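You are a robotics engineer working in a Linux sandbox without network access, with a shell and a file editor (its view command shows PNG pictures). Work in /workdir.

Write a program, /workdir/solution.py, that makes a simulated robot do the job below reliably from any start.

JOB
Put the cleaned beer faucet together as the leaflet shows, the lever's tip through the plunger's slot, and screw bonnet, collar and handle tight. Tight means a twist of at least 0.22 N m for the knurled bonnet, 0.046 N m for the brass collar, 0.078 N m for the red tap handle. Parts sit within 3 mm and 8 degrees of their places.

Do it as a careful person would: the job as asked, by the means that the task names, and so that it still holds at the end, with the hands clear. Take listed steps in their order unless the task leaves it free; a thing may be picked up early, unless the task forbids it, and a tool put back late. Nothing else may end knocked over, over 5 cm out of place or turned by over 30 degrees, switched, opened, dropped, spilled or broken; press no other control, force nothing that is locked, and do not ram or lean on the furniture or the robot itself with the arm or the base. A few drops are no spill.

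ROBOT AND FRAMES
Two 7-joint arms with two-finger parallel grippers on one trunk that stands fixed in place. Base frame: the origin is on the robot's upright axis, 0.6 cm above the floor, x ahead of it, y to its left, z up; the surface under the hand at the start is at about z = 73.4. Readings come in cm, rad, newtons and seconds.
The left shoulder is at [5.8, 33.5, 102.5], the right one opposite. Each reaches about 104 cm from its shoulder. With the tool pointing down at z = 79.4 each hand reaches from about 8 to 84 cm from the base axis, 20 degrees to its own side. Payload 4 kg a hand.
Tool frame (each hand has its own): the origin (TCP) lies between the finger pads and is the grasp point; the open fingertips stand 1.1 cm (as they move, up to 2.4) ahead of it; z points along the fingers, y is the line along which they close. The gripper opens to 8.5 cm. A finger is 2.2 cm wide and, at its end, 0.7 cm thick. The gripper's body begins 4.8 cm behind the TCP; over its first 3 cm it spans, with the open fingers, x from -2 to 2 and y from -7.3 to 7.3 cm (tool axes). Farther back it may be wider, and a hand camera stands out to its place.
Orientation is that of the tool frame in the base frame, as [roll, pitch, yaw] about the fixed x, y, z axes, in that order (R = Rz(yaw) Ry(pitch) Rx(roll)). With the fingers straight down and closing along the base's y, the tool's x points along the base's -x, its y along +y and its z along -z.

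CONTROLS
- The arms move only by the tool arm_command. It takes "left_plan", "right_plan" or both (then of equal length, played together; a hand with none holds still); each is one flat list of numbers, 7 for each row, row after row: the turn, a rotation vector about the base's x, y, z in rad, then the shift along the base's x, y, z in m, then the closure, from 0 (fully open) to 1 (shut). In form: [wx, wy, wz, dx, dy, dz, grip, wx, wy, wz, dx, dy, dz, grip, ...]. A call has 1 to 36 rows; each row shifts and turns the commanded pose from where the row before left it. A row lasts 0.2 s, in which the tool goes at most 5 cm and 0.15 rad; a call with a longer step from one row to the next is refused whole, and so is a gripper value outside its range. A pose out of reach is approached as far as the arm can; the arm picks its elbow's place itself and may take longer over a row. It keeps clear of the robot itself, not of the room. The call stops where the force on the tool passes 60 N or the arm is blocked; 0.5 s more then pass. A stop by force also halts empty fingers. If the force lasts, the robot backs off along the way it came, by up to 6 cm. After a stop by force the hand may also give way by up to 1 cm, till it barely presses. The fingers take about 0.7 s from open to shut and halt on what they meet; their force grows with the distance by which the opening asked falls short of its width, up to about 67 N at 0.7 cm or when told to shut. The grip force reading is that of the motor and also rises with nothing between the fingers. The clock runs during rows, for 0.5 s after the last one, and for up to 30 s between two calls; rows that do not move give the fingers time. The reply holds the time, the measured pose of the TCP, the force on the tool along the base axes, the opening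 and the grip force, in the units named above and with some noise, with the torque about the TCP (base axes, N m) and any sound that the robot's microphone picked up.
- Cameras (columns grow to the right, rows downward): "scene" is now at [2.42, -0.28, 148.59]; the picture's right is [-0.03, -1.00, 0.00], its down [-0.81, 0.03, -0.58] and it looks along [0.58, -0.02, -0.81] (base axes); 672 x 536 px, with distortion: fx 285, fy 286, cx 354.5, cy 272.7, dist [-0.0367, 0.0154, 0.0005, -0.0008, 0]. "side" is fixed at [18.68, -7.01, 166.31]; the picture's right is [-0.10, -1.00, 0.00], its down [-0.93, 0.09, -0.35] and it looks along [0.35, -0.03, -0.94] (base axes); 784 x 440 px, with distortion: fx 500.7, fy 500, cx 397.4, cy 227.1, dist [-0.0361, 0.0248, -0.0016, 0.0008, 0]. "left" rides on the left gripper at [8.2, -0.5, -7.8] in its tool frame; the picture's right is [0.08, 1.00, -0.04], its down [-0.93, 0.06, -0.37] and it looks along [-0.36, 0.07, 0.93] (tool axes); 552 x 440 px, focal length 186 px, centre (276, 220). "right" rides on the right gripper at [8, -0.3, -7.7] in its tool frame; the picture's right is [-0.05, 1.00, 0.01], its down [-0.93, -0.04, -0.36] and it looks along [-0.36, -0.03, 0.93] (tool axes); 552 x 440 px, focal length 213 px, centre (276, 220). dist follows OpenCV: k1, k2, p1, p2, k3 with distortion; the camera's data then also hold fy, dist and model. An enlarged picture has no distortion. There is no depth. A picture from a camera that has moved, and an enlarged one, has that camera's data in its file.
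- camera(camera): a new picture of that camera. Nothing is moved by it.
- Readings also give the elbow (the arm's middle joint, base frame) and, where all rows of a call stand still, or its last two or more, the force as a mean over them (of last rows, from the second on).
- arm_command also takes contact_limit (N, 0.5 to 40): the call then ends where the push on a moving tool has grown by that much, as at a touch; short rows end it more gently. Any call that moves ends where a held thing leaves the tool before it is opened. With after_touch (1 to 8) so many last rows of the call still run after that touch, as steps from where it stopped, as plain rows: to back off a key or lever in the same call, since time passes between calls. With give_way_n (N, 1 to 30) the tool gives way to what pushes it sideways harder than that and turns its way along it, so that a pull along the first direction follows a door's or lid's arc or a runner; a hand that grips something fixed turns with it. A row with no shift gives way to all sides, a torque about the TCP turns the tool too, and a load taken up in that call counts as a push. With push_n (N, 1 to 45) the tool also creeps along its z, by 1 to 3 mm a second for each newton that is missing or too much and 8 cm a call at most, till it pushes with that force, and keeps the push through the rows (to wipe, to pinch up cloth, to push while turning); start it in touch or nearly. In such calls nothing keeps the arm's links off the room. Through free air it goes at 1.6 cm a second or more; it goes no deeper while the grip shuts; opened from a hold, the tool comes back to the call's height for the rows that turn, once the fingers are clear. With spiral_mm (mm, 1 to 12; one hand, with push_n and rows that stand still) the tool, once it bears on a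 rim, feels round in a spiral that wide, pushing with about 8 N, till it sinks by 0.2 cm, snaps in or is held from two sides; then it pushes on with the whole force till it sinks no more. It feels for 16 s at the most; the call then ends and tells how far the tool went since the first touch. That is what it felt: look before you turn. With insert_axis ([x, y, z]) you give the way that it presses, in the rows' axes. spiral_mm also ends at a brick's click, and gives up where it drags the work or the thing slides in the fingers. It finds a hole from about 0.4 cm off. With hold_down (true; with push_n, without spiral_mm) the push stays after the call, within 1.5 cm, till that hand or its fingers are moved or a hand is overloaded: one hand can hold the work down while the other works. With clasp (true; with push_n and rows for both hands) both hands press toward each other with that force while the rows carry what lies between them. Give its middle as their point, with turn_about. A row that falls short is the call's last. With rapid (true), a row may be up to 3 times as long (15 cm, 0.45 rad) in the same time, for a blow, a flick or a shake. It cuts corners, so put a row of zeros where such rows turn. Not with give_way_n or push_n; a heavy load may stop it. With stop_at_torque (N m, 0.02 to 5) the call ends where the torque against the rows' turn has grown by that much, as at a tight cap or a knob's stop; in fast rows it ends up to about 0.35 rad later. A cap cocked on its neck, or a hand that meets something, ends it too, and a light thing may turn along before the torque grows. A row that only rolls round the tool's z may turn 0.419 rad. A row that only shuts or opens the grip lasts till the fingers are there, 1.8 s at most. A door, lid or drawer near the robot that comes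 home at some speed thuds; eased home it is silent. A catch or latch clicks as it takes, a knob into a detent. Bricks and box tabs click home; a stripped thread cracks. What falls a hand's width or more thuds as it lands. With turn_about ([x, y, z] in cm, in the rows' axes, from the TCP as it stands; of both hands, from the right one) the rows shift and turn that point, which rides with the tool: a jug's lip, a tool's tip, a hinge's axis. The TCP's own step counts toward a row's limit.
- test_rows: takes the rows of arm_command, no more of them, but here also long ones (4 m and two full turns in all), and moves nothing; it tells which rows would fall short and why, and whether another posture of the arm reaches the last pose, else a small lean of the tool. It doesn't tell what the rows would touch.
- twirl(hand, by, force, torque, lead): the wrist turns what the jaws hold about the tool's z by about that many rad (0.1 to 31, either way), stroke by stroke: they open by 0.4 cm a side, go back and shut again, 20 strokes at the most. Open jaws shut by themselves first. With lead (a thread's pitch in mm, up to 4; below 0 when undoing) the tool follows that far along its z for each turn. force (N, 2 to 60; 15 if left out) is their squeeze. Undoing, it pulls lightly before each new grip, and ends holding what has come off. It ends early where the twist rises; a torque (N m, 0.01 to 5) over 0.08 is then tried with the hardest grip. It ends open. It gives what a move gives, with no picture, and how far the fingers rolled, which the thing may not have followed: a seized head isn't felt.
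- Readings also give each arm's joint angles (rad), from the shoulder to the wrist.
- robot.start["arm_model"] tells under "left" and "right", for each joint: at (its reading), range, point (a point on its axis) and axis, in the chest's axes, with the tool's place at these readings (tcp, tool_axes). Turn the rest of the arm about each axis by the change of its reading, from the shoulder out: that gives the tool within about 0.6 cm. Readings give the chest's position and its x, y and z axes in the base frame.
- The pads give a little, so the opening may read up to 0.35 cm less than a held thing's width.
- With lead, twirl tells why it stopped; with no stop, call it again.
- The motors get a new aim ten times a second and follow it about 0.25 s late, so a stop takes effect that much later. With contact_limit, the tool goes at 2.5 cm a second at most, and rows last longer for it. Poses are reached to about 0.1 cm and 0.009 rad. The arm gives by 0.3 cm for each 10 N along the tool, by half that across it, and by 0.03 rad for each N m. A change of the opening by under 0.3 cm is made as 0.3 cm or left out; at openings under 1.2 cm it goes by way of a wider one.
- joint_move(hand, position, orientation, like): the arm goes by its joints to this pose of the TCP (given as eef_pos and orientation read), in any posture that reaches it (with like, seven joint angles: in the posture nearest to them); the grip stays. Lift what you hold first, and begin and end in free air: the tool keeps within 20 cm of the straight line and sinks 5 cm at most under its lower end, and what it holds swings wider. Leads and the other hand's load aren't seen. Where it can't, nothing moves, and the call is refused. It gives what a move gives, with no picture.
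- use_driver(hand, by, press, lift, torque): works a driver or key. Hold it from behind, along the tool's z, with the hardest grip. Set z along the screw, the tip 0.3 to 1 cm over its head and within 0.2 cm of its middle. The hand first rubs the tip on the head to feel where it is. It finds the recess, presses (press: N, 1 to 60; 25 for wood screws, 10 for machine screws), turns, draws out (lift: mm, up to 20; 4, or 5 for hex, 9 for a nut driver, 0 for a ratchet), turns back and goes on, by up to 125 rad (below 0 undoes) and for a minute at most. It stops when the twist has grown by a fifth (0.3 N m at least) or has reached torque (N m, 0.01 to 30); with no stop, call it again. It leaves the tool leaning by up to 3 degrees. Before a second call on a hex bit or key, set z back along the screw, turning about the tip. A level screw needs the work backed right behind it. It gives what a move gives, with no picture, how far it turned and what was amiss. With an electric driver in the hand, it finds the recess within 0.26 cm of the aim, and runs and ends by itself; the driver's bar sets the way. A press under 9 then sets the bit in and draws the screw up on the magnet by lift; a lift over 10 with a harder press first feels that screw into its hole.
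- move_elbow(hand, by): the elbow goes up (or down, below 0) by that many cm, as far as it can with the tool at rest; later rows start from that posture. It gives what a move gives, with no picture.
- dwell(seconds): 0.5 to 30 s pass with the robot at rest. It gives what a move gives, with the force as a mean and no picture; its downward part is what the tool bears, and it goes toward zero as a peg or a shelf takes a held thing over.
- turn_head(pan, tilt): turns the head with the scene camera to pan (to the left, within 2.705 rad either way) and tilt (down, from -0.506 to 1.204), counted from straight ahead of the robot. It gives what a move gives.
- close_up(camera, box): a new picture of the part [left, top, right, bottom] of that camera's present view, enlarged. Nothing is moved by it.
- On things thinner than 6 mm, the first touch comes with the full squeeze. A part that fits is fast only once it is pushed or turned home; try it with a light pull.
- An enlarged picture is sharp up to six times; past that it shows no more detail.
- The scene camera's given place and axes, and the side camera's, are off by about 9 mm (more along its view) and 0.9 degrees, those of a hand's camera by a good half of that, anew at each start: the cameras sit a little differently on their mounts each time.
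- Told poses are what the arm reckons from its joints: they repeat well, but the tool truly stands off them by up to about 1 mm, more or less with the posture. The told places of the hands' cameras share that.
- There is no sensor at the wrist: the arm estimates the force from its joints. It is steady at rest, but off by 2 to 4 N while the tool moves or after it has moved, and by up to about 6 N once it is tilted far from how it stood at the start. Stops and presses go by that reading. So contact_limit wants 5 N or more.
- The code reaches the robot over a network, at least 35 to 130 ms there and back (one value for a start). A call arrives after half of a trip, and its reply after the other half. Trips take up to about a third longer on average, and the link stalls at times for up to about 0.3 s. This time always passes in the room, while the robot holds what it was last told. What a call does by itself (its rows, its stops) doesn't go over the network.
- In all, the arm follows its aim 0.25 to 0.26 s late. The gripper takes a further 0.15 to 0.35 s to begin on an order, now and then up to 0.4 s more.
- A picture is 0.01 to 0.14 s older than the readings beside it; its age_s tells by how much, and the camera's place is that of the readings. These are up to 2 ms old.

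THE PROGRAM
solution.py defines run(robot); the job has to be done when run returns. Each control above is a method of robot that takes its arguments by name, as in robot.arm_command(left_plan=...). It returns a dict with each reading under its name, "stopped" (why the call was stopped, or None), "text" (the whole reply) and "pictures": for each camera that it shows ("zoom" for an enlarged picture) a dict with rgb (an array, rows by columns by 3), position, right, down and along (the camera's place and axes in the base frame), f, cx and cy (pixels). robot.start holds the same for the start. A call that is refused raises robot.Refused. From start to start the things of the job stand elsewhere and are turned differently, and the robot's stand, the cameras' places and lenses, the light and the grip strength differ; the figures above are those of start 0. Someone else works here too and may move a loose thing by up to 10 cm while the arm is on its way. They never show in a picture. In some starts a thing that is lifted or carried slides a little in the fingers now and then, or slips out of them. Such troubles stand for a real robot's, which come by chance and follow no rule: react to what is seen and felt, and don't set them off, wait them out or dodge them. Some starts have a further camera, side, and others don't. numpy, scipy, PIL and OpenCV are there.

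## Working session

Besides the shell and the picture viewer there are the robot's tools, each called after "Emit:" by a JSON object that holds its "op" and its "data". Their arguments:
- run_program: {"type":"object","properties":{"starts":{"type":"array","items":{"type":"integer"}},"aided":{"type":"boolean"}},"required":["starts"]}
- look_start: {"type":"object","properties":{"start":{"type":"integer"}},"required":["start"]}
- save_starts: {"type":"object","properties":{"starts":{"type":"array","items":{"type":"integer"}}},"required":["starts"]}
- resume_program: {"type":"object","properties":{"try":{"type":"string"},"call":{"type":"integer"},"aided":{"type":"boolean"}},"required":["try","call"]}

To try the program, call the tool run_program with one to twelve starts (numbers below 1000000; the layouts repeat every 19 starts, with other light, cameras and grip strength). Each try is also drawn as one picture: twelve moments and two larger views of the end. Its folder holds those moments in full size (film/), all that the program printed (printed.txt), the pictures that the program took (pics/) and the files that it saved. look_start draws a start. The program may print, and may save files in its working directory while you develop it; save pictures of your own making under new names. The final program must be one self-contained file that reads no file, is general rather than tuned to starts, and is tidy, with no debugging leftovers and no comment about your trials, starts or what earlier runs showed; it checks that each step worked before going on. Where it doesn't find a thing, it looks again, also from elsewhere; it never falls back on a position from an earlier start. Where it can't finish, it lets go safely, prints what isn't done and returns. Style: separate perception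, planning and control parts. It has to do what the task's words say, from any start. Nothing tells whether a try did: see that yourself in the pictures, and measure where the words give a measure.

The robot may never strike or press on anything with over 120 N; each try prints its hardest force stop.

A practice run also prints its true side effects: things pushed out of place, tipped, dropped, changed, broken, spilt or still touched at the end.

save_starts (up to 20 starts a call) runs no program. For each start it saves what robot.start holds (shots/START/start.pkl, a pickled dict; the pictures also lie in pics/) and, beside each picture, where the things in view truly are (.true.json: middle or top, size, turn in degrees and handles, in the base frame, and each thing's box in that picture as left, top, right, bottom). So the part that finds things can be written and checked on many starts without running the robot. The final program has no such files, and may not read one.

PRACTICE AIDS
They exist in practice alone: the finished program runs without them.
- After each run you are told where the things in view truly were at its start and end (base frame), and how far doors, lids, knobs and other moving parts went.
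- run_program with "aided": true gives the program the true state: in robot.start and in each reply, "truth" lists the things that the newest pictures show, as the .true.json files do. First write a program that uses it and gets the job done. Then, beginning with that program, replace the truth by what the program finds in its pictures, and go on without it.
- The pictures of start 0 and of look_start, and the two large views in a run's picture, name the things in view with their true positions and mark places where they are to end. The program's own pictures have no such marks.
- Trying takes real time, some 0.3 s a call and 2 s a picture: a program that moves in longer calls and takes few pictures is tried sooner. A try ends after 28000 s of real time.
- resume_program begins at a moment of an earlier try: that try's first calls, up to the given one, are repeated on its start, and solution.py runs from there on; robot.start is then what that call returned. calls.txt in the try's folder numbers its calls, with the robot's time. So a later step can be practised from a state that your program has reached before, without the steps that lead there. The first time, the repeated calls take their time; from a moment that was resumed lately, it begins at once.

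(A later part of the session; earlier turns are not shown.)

```bash
cd /workdir && cat dev/hooks.py dev/e14.py dev/e17.py dev/strip.py dev/mk.sh dev/ed.py; cat dev/sb.sh dev/lg.sh dev/finds.sh dev/lost.sh
```

```text
import pickle, time, traceback
np.set_printoptions(precision=3, suppress=True, linewidth=260)
_LOG=open('log.txt','w'); _print=print
def print(*a): _print(*a,file=_LOG,flush=True); _print(*a)
def note(*a): _print('   ',*a,file=_LOG,flush=True)
KEPT=[]; TAG=['']; TRUTH={}; NCALL=[0]
SKIP=('t:','left_','right_','chest','head pan','left joints','right joints')
def truth_in(r):
    for t in r.get('truth',[]) or []: TRUTH[t['name']]=t
def trace(arm, r, a):
    truth_in(r)
    extra=' | '.join(l for l in r['text'].split('\n') if not l.startswith(SKIP))
    opts={k:(np.round(v,3).tolist() if not isinstance(v,(str,bool)) else v) for k,v in a.items() if not k.endswith('_plan') and k!='hand'}
    plan=a.get(arm.side+'_plan'); d=''
    if plan: P=np.reshape(plan,(-1,7)); d='n%d d%s'%(len(P),np.round(P[:,3:6].sum(0)*100,2))
    s=arm._split(arm.pose,np.pi-arm.joints[6])
    _print(f"  [{r['t']:.1f}] {arm.side[0]} {d} {opts or ''} p{np.round(arm.position,2)} lean{np.round(s[:2],3)} yaw{s[3]:.3f} f{np.round(arm.force,1)} w{arm.width} g{r[arm.side+'_gripper_force']} {'J'+str(np.round(arm.joints,1)) if not plan or len(P)>9 else ''} {extra}",file=_LOG,flush=True)
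def keep(arm, view, picture):
    d={k:v for k,v in picture.items() if k!='rgb'}
    KEPT.append(dict(pic=d,tag=TAG[0],side=arm.side if arm else 'scene',p=arm.position if arm else None,R=arm.axes if arm else None,w=arm.width if arm else None,hand=(view.hand.position,view.hand.axes) if arm else None,e=view.mount.error.copy(),truth=dict(TRUTH),state=snapshot()))
    view.number=len(KEPT)-1; note('view',view.number,arm.side if arm else 'head')
JOB=[None]
def pack(b): return (b.position.tolist(),b.axes.tolist(),float(b.scale))
def snapshot():
    j=JOB[0]
    if not j or not j.bench: return None
    b=j.bench
    return dict(faucet=pack(b.faucet),table=float(b.table),stands={k:pack(v) for k,v in b.stands.items()},loose={k.name:pack(v) for k,v in b.parts.items()},fitted=[k.name for k in b.fitted],mounts=[a.mount.error.tolist() for a in j.arms]+[j.head.mount.error.tolist()],held=pack(j.held) if getattr(j,'held',None) else None)
def dump(): pickle.dump(KEPT,open('kept.pkl','wb')); note('cpu',time.process_time())
def tag(t): TAG[0]=t; _print('##',t,'cpu %.0f'%time.process_time(),file=_LOG,flush=True)
def show(name,b):
    t=TRUTH.get(name); P={p.name:p for p in PARTS}.get(name)
    err=' ERR%s'%np.round(b.at(Z*P.height/2)-t['centre'],2) if t and P else ''
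    note('FIT',name,b.position,'x',np.round(b.axes[:,0],2),'z',b.axis,'s%.3f sup%.2f'%(b.scale,b.support),*[np.round(x,2) for x in getattr(b,'detail',())],err); return b
def true(name):
    t=TRUTH.get(name); note('TRUE',name,t and (t['centre'],t['yaw'],t['tilt'],t['foot_top_z'])); return t

_look=Arm.look
def look(self,point,span):
    cu=self.robot.close_up
    class R:
        def close_up(_,**k): r=cu(**k); truth_in(r); return r
    robot,self.robot=self.robot,R()
    try: return _look(self,point,span)
    finally: self.robot=robot
Arm.look=look
_run=run
def run(robot):
    try: truth_in(robot.start); _run(robot)
    except Exception: print(traceback.format_exc()[-700:])
    finally: dump()
# Recovery test (practice only): each part is once let go somewhere along its carry.
import random
_run=run; _carry=Assembly.carry; _fit=Assembly.fit; DROPPED=[]; NOW=[None]; SUM=[]
def print(*a):
    _print(*a,file=_LOG,flush=True); s=' '.join(map(str,a))
    if s.startswith('Setback'):
        s=s.split(': ',1)[1]
        for k,v in (('left the tool','LOST'),('force on the tool','CONTACT'),('where it was','moved'),('test release','T')):
            if k in s: s=v
        SUM[-1]+=' /'+s[:34]
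    elif 'end of test' not in s: SUM.append(s[:700 if 'Not done' not in s else 40])
def carry(self, hand):
    part,arm=NOW[0],self.arm
    if DROPPED.count(part)<WHICH.get(part,0) and TAG[0].startswith('insert') and length(level(arm.position-hand.position))+abs(arm.position[2]-hand.position[2])>6:
        DROPPED.append(part); rng=random.Random(int(self.bench.table*1000)+len(DROPPED)+SEED); tag('drop '+part.name)
        way=low_way(arm.way_to(pose(level(hand.position) + Z * arm.position[2], hand.axes)),hand.position[2], self.held, arm, self.bench)
        way=arm.way_to(*way,step=1.6); k=rng.randrange(1,len(way)); g=1-arm.opening/8.5
        if k>25: arm.go(*way[1:k-20],step=1.7); way=way[k-21:]; k=21
        rows=[np.r_[turn_vector(b.axes@a.axes.T),(b.position-a.position)/100] for a,b in zip(way,way[1:])]
        plan=[float(v) for i,row in enumerate((rows+[np.zeros(6)]*5)[:k+4]) for v in (*row, g if i<k else max(g-0.22,0))]
        arm._call(arm.robot.arm_command,**{arm.side+'_plan':plan}); arm.aim=arm.pose; arm.play(rest=5)
        raise Setback('test release')
    _carry(self,hand)
def fit_(self,part):
    if PARTS.index(part)>max(map(PARTS.index,WHICH)): raise Setback('end of test')
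    NOW[0]=part; SUM.append(part.name.split()[0 if part in WASHERS else -1]+':')
    try: _fit(self,part)
    except Setback:
        SUM[-1]+=' FAILED'
        if part not in (PLUNGER,*WASHERS): raise
        self.free_hand(part)
Assembly.carry=carry; Assembly.fit=fit_; WHICH={PLUNGER:3,LEVER:3}; SEED=10; Assembly.TRIES=12
def run(robot):
    try: truth_in(robot.start); _run(robot)
    except Exception: print(traceback.format_exc()[-700:])
    finally: dump(); _print('\n'.join(SUM))
import glob,re
s=''.join(open(f).read() for f in sorted(glob.glob('/workdir/src/[a-z]_*.py')))
s=''.join(l for l in s.splitlines(True) if not l.rstrip().endswith('# DEV'))
s=re.sub(r'\n        view = View\(picture, self.mount\)\n        return view\n','\n        return View(picture, self.mount)\n',s)
open('/workdir/solution.py','w').write(s.rstrip()+'\n')
#!/bin/bash
cd /workdir; cat src/[a-z]_*.py dev/hooks.py "$@" > solution.py; python3 -m py_compile solution.py; date
def sub(f,a,b):
    s=open('/workdir/src/'+f).read(); assert s.count(a)==1,(f,a,s.count(a)); open('/workdir/src/'+f,'w').write(s.replace(a,b))
def between(f,a,b,new):
    s=open('/workdir/src/'+f).read(); i=s.index(a); j=s.index(b,i+1) if b else len(s); open('/workdir/src/'+f,'w').write(s[:i]+new+s[j:])
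#!/bin/bash
# sb.sh RUN : setbacks with line numbers
grep -n "^Setback" /workdir/runs/$1/log.txt | sed -E 's/Setback with the [a-z]* //; s/stopped in row [0-9]+ \([a-z ]*\): //' | cut -c1-46 | tr '\n' ';'; echo
#!/bin/bash
# lg.sh RUN from to [keep-part-regex] [width]
f=/workdir/runs/$1/log.txt
if [[ $2 =~ ^[0-9]+$ ]]; then sed -n "$2,$3p" $f; else sed -n "/$2/,/$3/p" $f; fi | grep -v "  view \| n2 d\[[-0. 1-9]*\] *p" | awk -v k="${4:-.}" '!/FIT/ || $0~k' | sed -E 's/; the commanded pose.*//; s/J\[[^]]*\]//; s/ +/ /g; s/\[ /[/g; s/ \]/]/g; s/\{.contact_limit.: ([0-9]+)\}/cl\1/; s/\] s[0-9.]+ sup/] sup/; s/valve //; s/ball lever/lever/; s/(ball|friction) washer//; s/knurled //; s/brass //; s/red tap //; s/the force on the tool changed.*/CONTACT/; s/ x \[[^]]*\]//; s/(\.[0-9][0-9])[0-9]+/\1/g; s/(sup[0-9.]+ [0-9.]+ [0-9.]+) \[[^]]*\]/\1/' | cut -c1-${5:-170}
#!/bin/bash
# finds.sh RUN from to : chosen finds (line before TRUE in search) and setbacks
awk -v a=$2 -v b=$3 'NR>=a&&NR<=b{ if(/^## /)t=$2; if(/TRUE/&&t!="pick"&&t!="insert"&&p~/FIT/)print NR,p; if(/^Setback/|| / plan /)print NR,$0; p=$0}' /workdir/runs/$1/log.txt | sed -E 's/ +/ /g; s/ x \[[^]]*\]//; s/(\.[0-9][0-9])[0-9]+/\1/g; s/(sup[0-9.]+ [0-9.]+ [0-9.]+) \[[^]]*\]/\1/; s/Setback with the//' | cut -c1-140
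#!/bin/bash
for r in "$@"; do f=runs/$r/log.txt; for n in $(grep -n "^  \[.*left the tool" $f | cut -d: -f1); do 
 if sed -n "$((n-1))p" $f | grep -q "## drop"; then continue; fi
 echo "== $r line $n"; p=$(head -$n $f | grep -n " plan " | tail -1 | cut -d: -f1); dev/lg.sh $r $p $n XXX 150 | grep -v "^ roll" > tmp/l.txt; head -1 tmp/l.txt; tail -n +2 tmp/l.txt | grep -v "^##" | tail -${T:-4}; done; done
```

```bash
cd /workdir && dev/mk.sh dev/e14.py
```

```text
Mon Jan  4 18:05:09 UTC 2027
```

Emit:
{"op": "run_program", "data": {"starts": [103,104,109,111,112,113], "aided": true}}

```text
start 103: the program ran to its end; ended at 586 s after 204 calls; force stops 0; side effects: none; picture: runs/030_start103/film.png
truly, at the start (base frame, cm): valve plunger middle [77.9, -14.0, 76.3], turned -100.0 degrees; ball lever middle [61.5, 29.1, 78.2], turned -60.0 degrees; black ball washer middle [54.6, 27.4, 75.9], turned -101.0 degrees; blue friction washer middle [54.0, 33.3, 75.8], turned 127.0 degrees; knurled bonnet middle [52.9, 40.3, 75.8], turned -177.0 degrees; brass collar middle [60.2, 34.9, 75.1], turned 128.0 degrees; red tap handle middle [57.5, 38.3, 78.9], turned 166.0 degrees; drying board middle [56.8, 33.6, 75.2], turned -81.0 degrees; faucet leaflet middle [82.1, 20.4, 88.0], turned -84.0 degrees
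truly, at the end (base frame, cm): valve plunger middle [78.4, -11.4, 76.3], turned 81.0 degrees; ball lever middle [61.5, 29.1, 78.2], turned -60.0 degrees; black ball washer middle [54.6, 27.4, 75.9], turned -101.0 degrees; blue friction washer middle [54.0, 33.3, 75.8], turned 127.0 degrees; knurled bonnet middle [52.9, 40.3, 75.8], turned -177.0 degrees; brass collar middle [60.2, 34.9, 75.1], turned 128.0 degrees; red tap handle middle [57.5, 38.3, 78.9], turned 166.0 degrees; white spacer middle [56.0, -50.9, 75.5], turned -135.0 degrees; rubber bumper middle [60.5, -52.5, 74.7], turned -84.0 degrees; white spacer middle [57.9, -35.7, 75.5], turned -51.0 degrees; rubber bumper middle [68.5, -51.7, 74.7], turned -84.0 degrees; drying board middle [56.8, 33.6, 75.2], turned -81.0 degrees; red player middle [62.3, -78.7, 74.8], turned -84.0 degrees; red player middle [70.2, -77.9, 74.8], turned -84.0 degrees
Setback with the valve plunger: stopped in row 7 (right hand): the held thing left the tool; the commanded pose is now the measured one.
Setback with the valve plunger: it can't be put on as it is held.
Setback with the valve plunger: stopped in row 17 (right hand): the held thing left the tool; the commanded pose is now the measured one.
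Setback with the valve plunger: it can't be put on as it is held.
Setback with the valve plunger: it can't be put on as it is held.
Setback with the valve plunger: it can't be put on as it is held.
Setback with the valve plunger: it can't be put on as it is held.
Setback with the valve plunger: stopped in row 6 (right hand): the held thing left the tool; the commanded pose is now the measured one.
Setback with the valve plunger: it can't be put on as it is held.
Setback with the valve plunger: it can't be put on as it is held.
Stopped: the valve plunger didn't go on in 10 tries. Not done: valve plunger, ball lever, black ball washer, blue friction washer, knurled bonnet, brass collar, red tap handle.

start 104: the program ran to its end; ended at 1969 s after 612 calls; force stops 0; side effects: none; picture: runs/030_start104/film.png
truly, at the start (base frame, cm): valve plunger middle [53.3, -16.4, 77.0], turned -44.0 degrees; ball lever middle [57.3, 15.0, 78.9], turned -124.0 degrees; black ball washer middle [52.4, 18.2, 76.6], turned -123.0 degrees; blue friction washer middle [55.6, 23.2, 76.5], turned -128.0 degrees; knurled bonnet middle [57.7, 26.3, 76.5], turned 64.0 degrees; brass collar middle [58.5, 20.8, 75.8], turned 124.0 degrees; red tap handle middle [62.8, 22.6, 79.6], turned -134.0 degrees; plunger rest middle [52.6, -15.7, 75.7], turned -44.0 degrees; drying board middle [58.1, 21.5, 75.9], turned -124.0 degrees; white spacer middle [43.5, -45.6, 76.2], turned -84.0 degrees
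truly, at the end (base frame, cm): valve plunger middle [50.6, -14.4, 76.8], turned -47.0 degrees; ball lever middle [57.3, 15.0, 78.9], turned -124.0 degrees; black ball washer middle [52.4, 18.2, 76.6], turned -123.0 degrees; blue friction washer middle [55.6, 23.2, 76.5], turned -128.0 degrees; knurled bonnet middle [57.7, 26.3, 76.5], turned 64.0 degrees; brass collar middle [58.5, 20.8, 75.8], turned 124.0 degrees; red tap handle middle [62.8, 22.6, 79.6], turned -134.0 degrees; white spacer middle [42.6, -57.7, 76.2], turned -98.0 degrees; rubber bumper middle [41.7, -64.6, 75.3], turned -98.0 degrees; white spacer middle [43.5, -45.6, 76.2], turned -84.0 degrees; rubber bumper middle [49.6, -65.7, 75.3], turned -98.0 degrees; black rod grip middle [59.5, -67.1, 78.1], turned -98.0 degrees; scrap tray middle [63.5, -56.9, 75.7], turned -140.0 degrees; red player middle [37.1, -90.5, 75.5], turned -98.0 degrees; red player middle [45.1, -91.6, 75.5], turned -98.0 degrees
Setback with the valve plunger: stopped in row 5 (right hand): the held thing left the tool; the commanded pose is now the measured one.
Setback with the valve plunger: the jaws closed to 2.4 cm, not to 2.0.
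Setback with the valve plunger: the jaws closed to 2.3 cm, not to 2.0.
Setback with the valve plunger: the jaws closed to 2.3 cm, not to 2.0.
Setback with the valve plunger: it doesn't keep still.
Setback with the valve plunger: the jaws closed to 2.3 cm, not to 2.0.
Setback with the valve plunger: the jaws closed to 2.4 cm, not to 2.0.
Setback with the valve plunger: the jaws closed to 2.3 cm, not to 2.0.
Setback with the valve plunger: the jaws closed to 2.3 cm, not to 2.0.
Setback with the valve plunger: the jaws closed to 2.4 cm, not to 2.0.
Stopped: the valve plunger didn't go on in 10 tries. Not done: valve plunger, ball lever, black ball washer, blue friction washer, knurled bonnet, brass collar, red tap handle.

start 109: the program ran to its end; ended at 863 s after 240 calls; force stops 0; side effects: none; picture: runs/030_start109/film.png
truly, at the start (base frame, cm): valve plunger middle [53.5, -37.8, 76.2], turned -108.0 degrees; ball lever middle [48.1, -3.2, 77.9], turned -129.0 degrees; black ball washer middle [44.6, -0.7, 75.8], turned -130.0 degrees; blue friction washer middle [48.6, 3.4, 75.7], turned 50.0 degrees; knurled bonnet middle [51.5, 6.3, 75.7], turned 76.0 degrees; brass collar middle [54.4, 1.4, 75.1], turned -40.0 degrees; red tap handle middle [57.6, 5.2, 78.7], turned 111.0 degrees; plunger rest middle [53.8, -36.9, 74.9], turned -108.0 degrees; drying board middle [50.6, 1.4, 75.1], turned -133.0 degrees
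truly, at the end (base frame, cm): valve plunger middle [56.8, -24.9, 81.7], turned -104.0 degrees; ball lever middle [57.2, -23.2, 84.6], turned 69.0 degrees; black ball washer middle [57.2, -23.3, 84.5], turned -173.0 degrees; blue friction washer middle [57.1, -23.2, 85.0], turned 87.0 degrees; knurled bonnet middle [57.2, -23.3, 84.4], turned -124.0 degrees; brass collar middle [57.2, -23.2, 86.4], turned -10.0 degrees; red tap handle middle [57.2, -23.2, 91.1], turned 118.0 degrees; white spacer middle [36.8, -68.6, 75.7], turned -151.0 degrees; scrap tray middle [45.0, -70.9, 75.1], turned -119.0 degrees; white spacer middle [27.2, -75.2, 75.7], turned -128.0 degrees; plunger rest middle [53.8, -36.9, 74.9], turned -108.0 degrees; rubber bumper middle [30.3, -81.5, 74.6], turned -104.0 degrees; rubber bumper middle [38.1, -83.5, 74.6], turned -104.0 degrees; black rod grip middle [47.8, -85.9, 77.3], turned -104.0 degrees
The faucet is together; bonnet, collar and handle are tight.

start 111: the program ran to its end; ended at 736 s after 224 calls; force stops 0; side effects: none; picture: runs/030_start111/film.png
truly, at the start (base frame, cm): valve plunger middle [63.1, -37.9, 76.9], turned -98.0 degrees; ball lever middle [73.1, -3.3, 78.4], turned 7.0 degrees; black ball washer middle [67.9, -3.4, 76.5], turned -69.0 degrees; blue friction washer middle [66.3, 1.6, 76.4], turned -52.0 degrees; knurled bonnet middle [63.3, 6.9, 76.4], turned 166.0 degrees; brass collar middle [70.1, 3.8, 75.8], turned -73.0 degrees; red tap handle middle [70.3, 9.8, 79.3], turned -43.0 degrees; drying board middle [68.8, 2.5, 75.8], turned -71.0 degrees
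truly, at the end (base frame, cm): valve plunger middle [59.4, -23.3, 82.1], turned -104.0 degrees; ball lever middle [59.8, -21.8, 84.8], turned 82.0 degrees; black ball washer middle [59.8, -21.8, 84.8], turned 12.0 degrees; blue friction washer middle [59.7, -21.8, 85.2], turned -86.0 degrees; knurled bonnet middle [59.8, -21.8, 84.6], turned -178.0 degrees; brass collar middle [59.8, -21.8, 86.5], turned 10.0 degrees; red tap handle middle [59.8, -21.8, 91.0], turned 36.0 degrees; white spacer middle [33.6, -62.2, 76.4], turned -145.0 degrees; scrap tray middle [49.7, -68.2, 75.9], turned -163.0 degrees; white spacer middle [34.8, -73.3, 76.4], turned -104.0 degrees; rubber bumper middle [40.9, -82.0, 75.3], turned -104.0 degrees; black rod grip middle [50.6, -84.4, 78.5], turned -104.0 degrees; plunger rest middle [63.2, -37.0, 75.6], turned -97.0 degrees
The faucet is together; bonnet, collar and handle are tight.

start 112: the program ran to its end; ended at 815 s after 239 calls; force stops 0; side effects: none; picture: runs/030_start112/film.png
truly, at the start (base frame, cm): valve plunger middle [61.0, -25.2, 76.6], turned -75.0 degrees; ball lever middle [54.6, 16.6, 78.4], turned -58.0 degrees; black ball washer middle [49.9, 13.7, 76.2], turned -44.0 degrees; blue friction washer middle [46.8, 18.2, 76.1], turned -44.0 degrees; knurled bonnet middle [43.3, 21.7, 76.1], turned 73.0 degrees; brass collar middle [50.8, 20.8, 75.4], turned -24.0 degrees; red tap handle middle [48.7, 26.0, 79.0], turned 159.0 degrees; drying board middle [49.3, 19.8, 75.5], turned -58.0 degrees; plunger rest middle [60.8, -24.3, 75.3], turned -75.0 degrees; faucet leaflet middle [81.1, -17.5, 88.2], turned -93.0 degrees
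truly, at the end (base frame, cm): valve plunger middle [55.4, -7.6, 81.9], turned -83.0 degrees; ball lever middle [55.2, -6.1, 84.7], turned -85.0 degrees; black ball washer middle [55.2, -6.1, 84.6], turned -10.0 degrees; blue friction washer middle [55.2, -6.0, 85.0], turned -10.0 degrees; knurled bonnet middle [55.2, -6.1, 84.5], turned -30.0 degrees; brass collar middle [55.2, -6.1, 86.4], turned -173.0 degrees; red tap handle middle [55.2, -6.1, 91.0], turned 25.0 degrees; white spacer middle [50.7, -59.9, 75.9], turned -68.0 degrees; white spacer middle [49.8, -63.1, 75.9], turned -83.0 degrees; rubber bumper middle [50.6, -70.0, 75.0], turned -83.0 degrees; rubber bumper middle [58.5, -69.1, 75.0], turned -83.0 degrees; black rod grip middle [68.4, -67.9, 77.6], turned -83.0 degrees; scrap tray middle [69.3, -55.3, 75.5], turned -46.0 degrees
Setback with the valve plunger: it isn't seen to sit right.
The faucet is together; bonnet, collar and handle are tight.

start 113: the program ran to its end; ended at 844 s after 241 calls; force stops 0; side effects: none; picture: runs/030_start113/film.png
truly, at the start (base frame, cm): valve plunger middle [69.0, -15.9, 75.5], turned -40.0 degrees; ball lever middle [53.7, 24.9, 77.2], turned -63.0 degrees; black ball washer middle [48.9, 22.6, 75.1], turned -50.0 degrees; blue friction washer middle [46.3, 27.2, 75.0], turned 105.0 degrees; knurled bonnet middle [43.3, 32.7, 74.9], turned -98.0 degrees; brass collar middle [50.0, 30.2, 74.3], turned -7.0 degrees; red tap handle middle [50.3, 34.8, 77.8], turned 98.0 degrees; drying board middle [48.9, 28.5, 74.4], turned -63.0 degrees; plunger rest middle [68.3, -15.3, 74.2], turned -40.0 degrees
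truly, at the end (base frame, cm): valve plunger middle [62.6, 6.7, 80.6], turned -80.0 degrees; ball lever middle [62.4, 8.2, 83.3], turned -89.0 degrees; black ball washer middle [62.4, 8.2, 83.3], turned -77.0 degrees; blue friction washer middle [62.3, 8.3, 83.6], turned 67.0 degrees; knurled bonnet middle [62.4, 8.2, 83.1], turned -94.0 degrees; brass collar middle [62.4, 8.2, 85.0], turned 102.0 degrees; red tap handle middle [62.4, 8.2, 89.4], turned -164.0 degrees; white spacer middle [54.4, -52.8, 74.9], turned -44.0 degrees; rubber bumper middle [60.9, -55.9, 74.0], turned -81.0 degrees; white spacer middle [62.9, -44.2, 74.9], turned -89.0 degrees; rubber bumper middle [68.8, -54.6, 74.0], turned -81.0 degrees; drying board middle [48.8, 28.5, 74.4], turned -63.0 degrees; red player middle [64.2, -82.0, 74.1], turned -81.0 degrees
Setback with the red tap handle: it doesn't go home.
The faucet is together; bonnet, collar and handle are tight.
```

```bash
cd /workdir && dev/sb.sh 030_start103; dev/sb.sh 030_start104; grep -n "^## " runs/030_start103/log.txt | head -20 | tr '\n' ';'; echo; n=$(grep -n "## pick" runs/030_start103/log.txt | head -1 | cut -d: -f1); dev/lg.sh 030_start103 $n $((n+190)) "plunger|held" 170
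```

```text
82:plunger: the held thing left the tool; the ;152:plunger: it can't be put on as it is held.;155:plunger: the held thing left the tool; the;231:plunger: it can't be put on as it is held.;267:plunger: it can't be put on as it is held.;291:plunger: it can't be put on as it is held.;318:plunger: it can't be put on as it is held.;343:plunger: the held thing left the tool; the;395:plunger: it can't be put on as it is held.;418:plunger: it can't be put on as it is held.;
79:plunger: the held thing left the tool; the ;250:plunger: the jaws closed to 2.4 cm, not to;411:plunger: the jaws closed to 2.3 cm, not to;572:plunger: the jaws closed to 2.3 cm, not to;758:plunger: it doesn't keep still.;920:plunger: the jaws closed to 2.3 cm, not to;1081:plunger: the jaws closed to 2.4 cm, not t;1271:plunger: the jaws closed to 2.3 cm, not t;1432:plunger: the jaws closed to 2.3 cm, not t;1483:plunger: the jaws closed to 2.4 cm, not t;
5:## survey cpu 0;11:## fingers cpu 9;21:## fingers cpu 10;29:## faucet cpu 12;39:## stock cpu 14;61:## pick valve plunger cpu 53;80:## insert valve plunger cpu 56;83:## recover valve plunger cpu 56;91:## stock cpu 56;115:## search valve plunger cpu 96;124:## pick valve plunger cpu 103;151:## insert valve plunger cpu 111;153:## recover valve plunger cpu 111;156:## recover valve plunger cpu 112;164:## stock cpu 112;188:## search valve plunger cpu 152;197:## pick valve plunger cpu 159;230:## insert valve plunger cpu 172;232:## recover valve plunger cpu 172;238:## pick valve plunger cpu 172;
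## pick plunger cpu 53
 plan plunger seats 1.16 right [-0.02 -0.13 0. -1.75] proper_holds 1.97
 [103.0] r n17 d[36.62 41.58 -11.56] p[76.75 -16.25 88.39] lean[-0.02 -0.13] yaw-1.75 f[-1.1 -0.1 -0.1] w3.03 g0.1 
 FIT plunger [78.64 -10.74 76.40] z [-0.19 -0.98 0.] sup0.60 0.6 0.71 ERR[0.11 0.01 0.1]
 FIT plunger [78.64 -10.76 76.34] z [-0.19 -0.98 -0.00] sup0.54 0.54 0.72 ERR[0.11 -0.02 0.02]
 [107.5] r n3 d[0.08 -0.26 -6.55] cl12 p[76.84 -16.52 81.81] lean[-0.02 -0.13] yaw-1.75 f[-0.8 0.4 1.5] w3.03 g0.0 
 FIT plunger [78.62 -10.75 76.40] z [-0.18 -0.98 0.] sup0.66 0.66 0.74 ERR[0.11 -0.01 0.1]
 FIT plunger [78.62 -10.78 76.36] z [-0.18 -0.98 -0.00] sup0.58 0.58 0.73 ERR[0.11 -0.04 0.05]
 roll 2.0 0.93
 [111.9] r n11 d[0.59 -0.14 -4.16] cl10 p[77.36 -16.67 77.68] lean[-0.02 -0.13] yaw-1.75 f[-0.3 0.5 0.] w3.03 g0.1 
 [118.0] r n3 d[0. 0. 0.] p[77.27 -16.79 77.72] lean[-0.02 -0.13] yaw-1.75 f[0.7 0.7 0.5] w1.97 g41.0 
 TRUE plunger ([78.0, -14.0, 76.4], -100.0, 1, [75.3, 77.4])
 [119.8] r n6 d[0. 0. 2.4] cl20 p[77.34 -16.8 80.12] lean[-0.02 -0.13] yaw-1.75 f[-0.2 -0.3 -1.4] w1.97 g41.1 
## insert plunger cpu 56
 [121.5] r n21 d[-14.24 17.39 4.25] p[73.45 -12.02 81.01] lean[-0.01 -0.14] yaw-1.67 f[-0.2 -0.1 1.1] w1.16 g0.2 stopped in row 7 (right hand): the held thing left the to
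Setback with the plunger: stopped in row 7 (right hand): the held thing left the tool
## recover plunger cpu 56
 [122.9] r n3 d[0. 0. 0.] p[73.49 -12.05 80.96] lean[-0.01 -0.14] yaw-1.67 f[-0.5 -0.1 0.3] w2.96 g0.1 
 [124.3] r n4 d[-0.56 0.03 4.11] p[72.9 -12.01 85.12] lean[-0.01 -0.14] yaw-1.67 f[0.1 1.1 -0.4] w2.96 g0.1 
 [125.8] r n1 d[0.01 -0.02 3.33] p[72.88 -12. 88.31] lean[-0.01 -0.14] yaw-1.67 f[0.5 -0.1 0.5] w2.96 g0.1 
 [130.3] r n16 d[-32.9 -45.99 11.56] p[40.09 -58.08 100.] lean[0.00 0.00] yaw-2.19 f[-0.8 0.9 0.5] w2.96 g0.1 
## stock cpu 56
 FIT plunger [76.82 -9.12 75.07] z [-0.20 -0.97 0.07] sup0.04 0.14 0.11 ERR[15.83 -18.05 0.63]
 FIT plunger [75.35 -15.72 75.07] z [0.18 0.98 0.07] sup0.04 0.1 0.16 ERR[15.66 -18.17 0.63]
 FIT plunger [76.82 -9.12 75.07] z [-0.20 -0.97 0.07] sup0.04 0.14 0.11 ERR[15.83 -18.05 0.63]
 FIT plunger [75.35 -15.72 75.07] z [0.18 0.98 0.07] sup0.04 0.1 0.16 ERR[15.66 -18.17 0.63]
## search plunger cpu 96
 FIT plunger [75.63 -15.77 75.18] z [0.14 0.98 0.05] sup0.05 0.14 0.14 ERR[15.81 -18.2 0.67]
 FIT plunger [75.57 -15.75 75.07] z [0.15 0.98 0.07] sup0.05 0.14 0.14 ERR[15.78 -18.19 0.63]
 FIT plunger [63.43 4.23 74.42] z [-0.88 0.45 0.08] sup0.75 0.75 0.77 ERR[0.19 0.03 -0.]
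 FIT plunger [63.42 4.23 74.43] z [-0.88 0.45 0.08] sup0.75 0.75 0.78 ERR[0.17 0.03 0.01]
 FIT plunger [63.43 4.23 74.42] z [-0.88 0.45 0.08] sup0.75 0.75 0.77 ERR[0.19 0.03 -0.]
 TRUE plunger ([60.3, 5.7, 74.7], 153.0, 120, [73.1, 76.3])
## pick plunger cpu 103
 plan plunger seats 1.27 right [-0.04 -0.07 0. -3.61] proper_holds 1.97
 [182.9] r n20 d[17.83 65.13 -11.73] p[57.89 7.06 88.28] lean[-0.04 -0.08] yaw-3.61 f[1.3 -1.6 1.1] w2.96 g0.1 
 FIT plunger [63.35 4.13 74.42] z [-0.88 0.45 0.08] sup0.73 0.73 0.73 ERR[0.12 -0.05 -0.]
 FIT plunger [63.34 4.14 74.38] z [-0.88 0.45 0.07] sup0.65 0.65 0.74 ERR[0.11 -0.04 -0.07]
 [187.2] r n3 d[-0.05 -0.05 -7.69] cl12 p[57.89 6.98 80.6] lean[-0.05 -0.08] yaw-3.61 f[-0.3 -0.5 0.6] w2.96 g0.1 
 FIT plunger [63.32 4.12 74.42] z [-0.88 0.45 0.08] sup0.70 0.7 0.71 ERR[0.09 -0.06 -0.]
 FIT plunger [63.31 4.13 74.41] z [-0.88 0.45 0.07] sup0.63 0.63 0.72 ERR[0.08 -0.05 -0.04]
 roll 62.0 0.82
 plan plunger room_on_rest 3.60 right [0. 0. 0. -0.47] makeshift_holds 1.97
 [200.2] r n27 d[-0.29 0.06 7.58] p[57.53 7.14 88.28] lean[-0.00 0.00] yaw-0.47 f[0.5 -0.3 1.4] w2.96 g0.0 
 FIT plunger [63.24 4.12 74.42] z [-0.88 0.45 0.08] sup0.84 0.84 0.74 ERR[0.01 -0.06 -0.]
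 FIT plunger [63.29 4.10 74.34] z [-0.88 0.45 0.07] sup0.74 0.74 0.75 ERR[0.06 -0.08 -0.1]
 [204.4] r n3 d[-0.07 0. -7.64] cl12 p[57.42 7.13 80.64] lean[-0.00 0.00] yaw-0.47 f[-0.8 0.3 1.5] w2.96 g0.0 
 FIT plunger [63.24 4.14 74.42] z [-0.88 0.45 0.08] sup0.85 0.85 0.75 ERR[0.01 -0.04 -0.]
 FIT plunger [63.31 4.10 74.35] z [-0.88 0.45 0.07] sup0.73 0.73 0.76 ERR[0.08 -0.08 -0.09]
 roll -2.0 0.90
 [207.3] r n10 d[-0. 0.02 -3.9] cl10 p[57.43 7.18 76.73] lean[-0.00 0.00] yaw-0.47 f[-0.8 0.2 2.9] w2.96 g0.1 
 [209.7] r n4 d[0. 0. 0.] {'push_n': 4} p[57.41 7.18 76.55] lean[-0.00 0.00] yaw-0.47 f[-0.7 -0. 2.4] w2.96 g0.0 
 [212.0] r n4 d[0. 0. 0.] {'push_n': 4} p[57.56 7.21 76.56] lean[0. -0.00] yaw-0.47 f[-0.6 -0.3 4.8] w1.97 g40.9 
 TRUE plunger ([60.4, 5.7, 74.7], 152.0, 121, [73.1, 76.2])
 [213.4] r n4 d[0. 0. 1.2] cl20 p[57.45 7.14 77.52] lean[0. -0.00] yaw-0.47 f[1. -0.1 -2.2] w1.97 g40.9 
## insert plunger cpu 111
Setback with the plunger: it can't be put on as it is held.
## recover plunger cpu 111
 [217.4] r n24 d[20.23 -15.46 6.26] p[69.36 -1.99 83.87] lean[-0.13 -0.46] yaw-1.24 f[-1.9 -0.2 -1.6] w1.16 g0.0 stopped in row 17 (right hand): the held thing left the t
Setback with the plunger: stopped in row 17 (right hand): the held thing left the tool
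## recover plunger cpu 112
 [218.8] r n3 d[0. 0. 0.] p[69.39 -2.01 83.9] lean[-0.13 -0.46] yaw-1.24 f[-1.9 0.1 -2.] w2.96 g0.0 
 [220.1] r n4 d[-1.47 -0.64 3.91] p[67.9 -2.63 87.78] lean[-0.13 -0.46] yaw-1.24 f[0.5 -0.1 -1.3] w2.96 g0.0 
 [220.9] r n1 d[0.01 -0. 1.24] p[67.96 -2.64 89.04] lean[-0.13 -0.46] yaw-1.24 f[-0.5 0.6 -2.2] w2.96 g0.0 
 [224.9] r n17 d[-27.9 -55.37 10.99] p[40.01 -57.99 100.04] lean[0.00 0.00] yaw-2.19 f[-0.2 0.9 0.] w2.96 g0.1 
## stock cpu 112
 FIT plunger [75.31 -15.69 75.07] z [0.16 0.98 0.07] sup0.06 0.12 0.2 ERR[7.15 -7.64 0.63]
 FIT plunger [76.82 -9.10 75.13] z [-0.21 -0.97 0.06] sup0.04 0.15 0.12 ERR[7.42 -7.54 0.64]
 FIT plunger [75.31 -15.69 75.07] z [0.16 0.98 0.07] sup0.06 0.12 0.2 ERR[7.15 -7.64 0.63]
 FIT plunger [76.82 -9.10 75.13] z [-0.21 -0.97 0.06] sup0.04 0.15 0.12 ERR[7.42 -7.54 0.64]
## search plunger cpu 152
 FIT plunger [75.68 -15.78 75.13] z [0.13 0.98 0.06] sup0.05 0.14 0.14 ERR[7.44 -7.71 0.64]
 FIT plunger [75.66 -15.77 75.07] z [0.14 0.98 0.07] sup0.05 0.14 0.13 ERR[7.43 -7.71 0.63]
 FIT plunger [66.92 -1.99 74.42] z [0.57 -0.81 0.07] sup0.75 0.75 0.69 ERR[0.13 0.11 -0.02]
 FIT plunger [66.91 -1.98 74.47] z [0.57 -0.81 0.06] sup0.67 0.67 0.69 ERR[0.13 0.12 -0.02]
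 FIT plunger [66.92 -1.99 74.42] z [0.57 -0.81 0.07] sup0.75 0.75 0.69 ERR[0.13 0.11 -0.02]
 TRUE plunger ([68.7, -4.8, 74.7], -55.0, 97, [73.3, 76.0])
## pick plunger cpu 159
 plan plunger seats 1.54 right [0.08 0.05 0. -0.95] proper_holds 1.97
 [276.9] r n18 d[30.57 50.85 -11.74] p[70.64 -7.09 88.21] lean[0.07 0.05] yaw-0.95 f[0.3 -1.1 1.7] w2.96 g0.0 
 FIT plunger [66.86 -2.11 74.42] z [0.57 -0.81 0.07] sup0.76 0.76 0.74 ERR[0.05 -0.02 -0.02]
 FIT plunger [66.86 -2.11 74.39] z [0.57 -0.81 0.07] sup0.68 0.68 0.74 ERR[0.06 -0.03 -0.05]
 [281.2] r n3 d[-0.09 -0.15 -7.69] cl12 p[70.57 -7.22 80.57] lean[0.07 0.05] yaw-0.96 f[0.7 -0.6 2.2] w2.96 g0.1 
 FIT plunger [66.84 -2.13 74.42] z [0.57 -0.81 0.07] sup0.77 0.77 0.71 ERR[0.04 -0.04 -0.02]
 FIT plunger [66.84 -2.13 74.41] z [0.57 -0.81 0.07] sup0.67 0.67 0.71 ERR[0.04 -0.04 -0.03]
 roll 84.0 0.89
 plan plunger room_on_rest 3.95 left [0.36 -0.51 0. 0.61] makeshift_holds 6.68
 [297.7] r n17 d[-30.57 -50.78 11.75] p[40.01 -57.87 99.97] lean[0.00 -0.] yaw-2.20 f[0.6 0.6 0.5] w2.96 g0.0 
 [302.3] l n20 d[28.43 -63.06 -12.41] p[68.32 -5.05 87.7] lean[0.35 -0.51] yaw0.60 f[0.2 1.2 -0.3] w7.68 g0.1 
 FIT plunger [66.97 -2.07 74.42] z [0.57 -0.81 0.07] sup0.63 0.63 0.71 ERR[0.16 0.02 -0.02]
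 FIT plunger [66.96 -2.08 74.45] z [0.57 -0.81 0.07] sup0.55 0.55 0.71 ERR[0.15 0.01 -0.01]
 [306.5] l n3 d[0.12 0.06 -7.65] cl12 p[68.44 -4.99 80.07] lean[0.35 -0.51] yaw0.60 f[-0.1 1. -0.6] w7.68 g0.0 
 FIT plunger [67.07 -2.01 74.42] z [0.57 -0.81 0.07] sup0.55 0.55 0.68 ERR[0.27 0.08 -0.02]
 FIT plunger [66.94 -2.08 74.50] z [0.57 -0.81 0.07] sup0.50 0.5 0.67 ERR[0.14 0.02 0.07]
 roll -4.0 0.82
 [310.1] l n10 d[-0.03 -0.04 -3.96] cl10 p[68.44 -5.01 76.02] lean[0.35 -0.51] yaw0.60 f[1.5 0.4 0.] w7.68 g0.0 
 [315.4] l n4 d[0. 0. 0.] {'push_n': 4} p[68.93 -4.79 75.6] lean[0.35 -0.51] yaw0.60 f[0.7 0.2 0.5] w7.72 g1.0 
 [317.4] l n4 d[0. 0. 0.] {'push_n': 4} p[68.99 -4.77 75.91] lean[0.35 -0.51] yaw0.60 f[-0.1 -0.1 5.4] w6.63 g39.6 
 TRUE plunger ([68.9, -4.8, 74.6], -55.0, 100, [73.2, 76.0])
 [318.8] l n4 d[0. 0. 1.2] cl20 p[68.86 -4.75 76.68] lean[0.35 -0.51] yaw0.60 f[-0.1 1. -0.7] w6.63 g39.4 
 [319.7] l n2 d[0.13 -0.02 0.43] cl20 p[69.04 -4.76 77.18] lean[0.35 -0.51] yaw0.60 f[-0.9 2.3 -0.8] w6.63 g39.1 
## insert plunger cpu 172
Setback with the plunger: it can't be put on as it is held.
## recover plunger cpu 172
 [326.2] l n29 d[8.55 -6.82 3.57] p[77.69 -11.49 80.6] lean[-0.16 -0.55] yaw2.90 f[-1.7 1.9 0.] w6.63 g39.1 
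 [327.9] l n2 d[0. 0. -2.38] cl15 p[77.66 -11.47 78.26] lean[-0.16 -0.55] yaw2.90 f[0.5 1.4 -0.7] w6.63 g38.9 
 [329.5] l n11 d[0. 0. -2.] cl7 p[77.73 -11.47 78.11] lean[-0.16 -0.56] yaw2.90 f[0.1 -0.1 -0.9] w6.63 g39.8 stopped in row 5 (left hand): CONTACT
 [331.3] l n3 d[0. 0. 0.] p[77.64 -11.51 78.24] lean[-0.15 -0.56] yaw2.90 f[0.1 0.5 -1.] w7.68 g0.0 
 [332.7] l n4 d[-0.07 0.04 4.33] p[77.55 -11.43 82.47] lean[-0.15 -0.55] yaw2.90 f[1.3 0.4 -0.2] w7.68 g0.0 
## pick plunger cpu 172
 plan plunger room_on_rest 2.47 right [-0.02 -0.15 0. -0.16] makeshift_holds 6.62
 [343.6] l n21 d[-37.55 69.43 12.35] p[39.84 57.94 100.1] lean[0.00 -0.] yaw2.20 f[1.1 0.3 -0.2] w7.68 g0.0 
 [348.0] r n18 d[37.86 46.29 -12.6] p[78.03 -11.46 87.22] lean[-0.02 -0.16] yaw-0.16 f[-0.3 -0.3 -0.7] w7.68 g0.1 
 FIT plunger [77.80 -14.98 76.40] z [0.08 0.99 0.] sup0.75 0.75 0.73 ERR[-0.02 0.01 0.]
 FIT plunger [77.84 -14.99 76.36] z [0.08 0.99 -0.00] sup0.65 0.65 0.73 ERR[0.02 0.01 -0.06]
 [352.6] r n3 d[-0.28 0.06 -6.15] cl12 p[77.54 -11.65 81.29] lean[-0.01 -0.15] yaw-0.08 f[-0.6 1.4 1.9] w7.68 g0.0 
 FIT plunger [77.84 -14.98 76.40] z [0.06 0.99 0.] sup0.67 0.67 0.71 ERR[-0.04 0.02 0.]
 FIT plunger [77.87 -14.98 76.37] z [0.06 0.99 -0.00] sup0.57 0.57 0.71 ERR[-0. 0.02 -0.04]
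 roll 18.0 0.96
```

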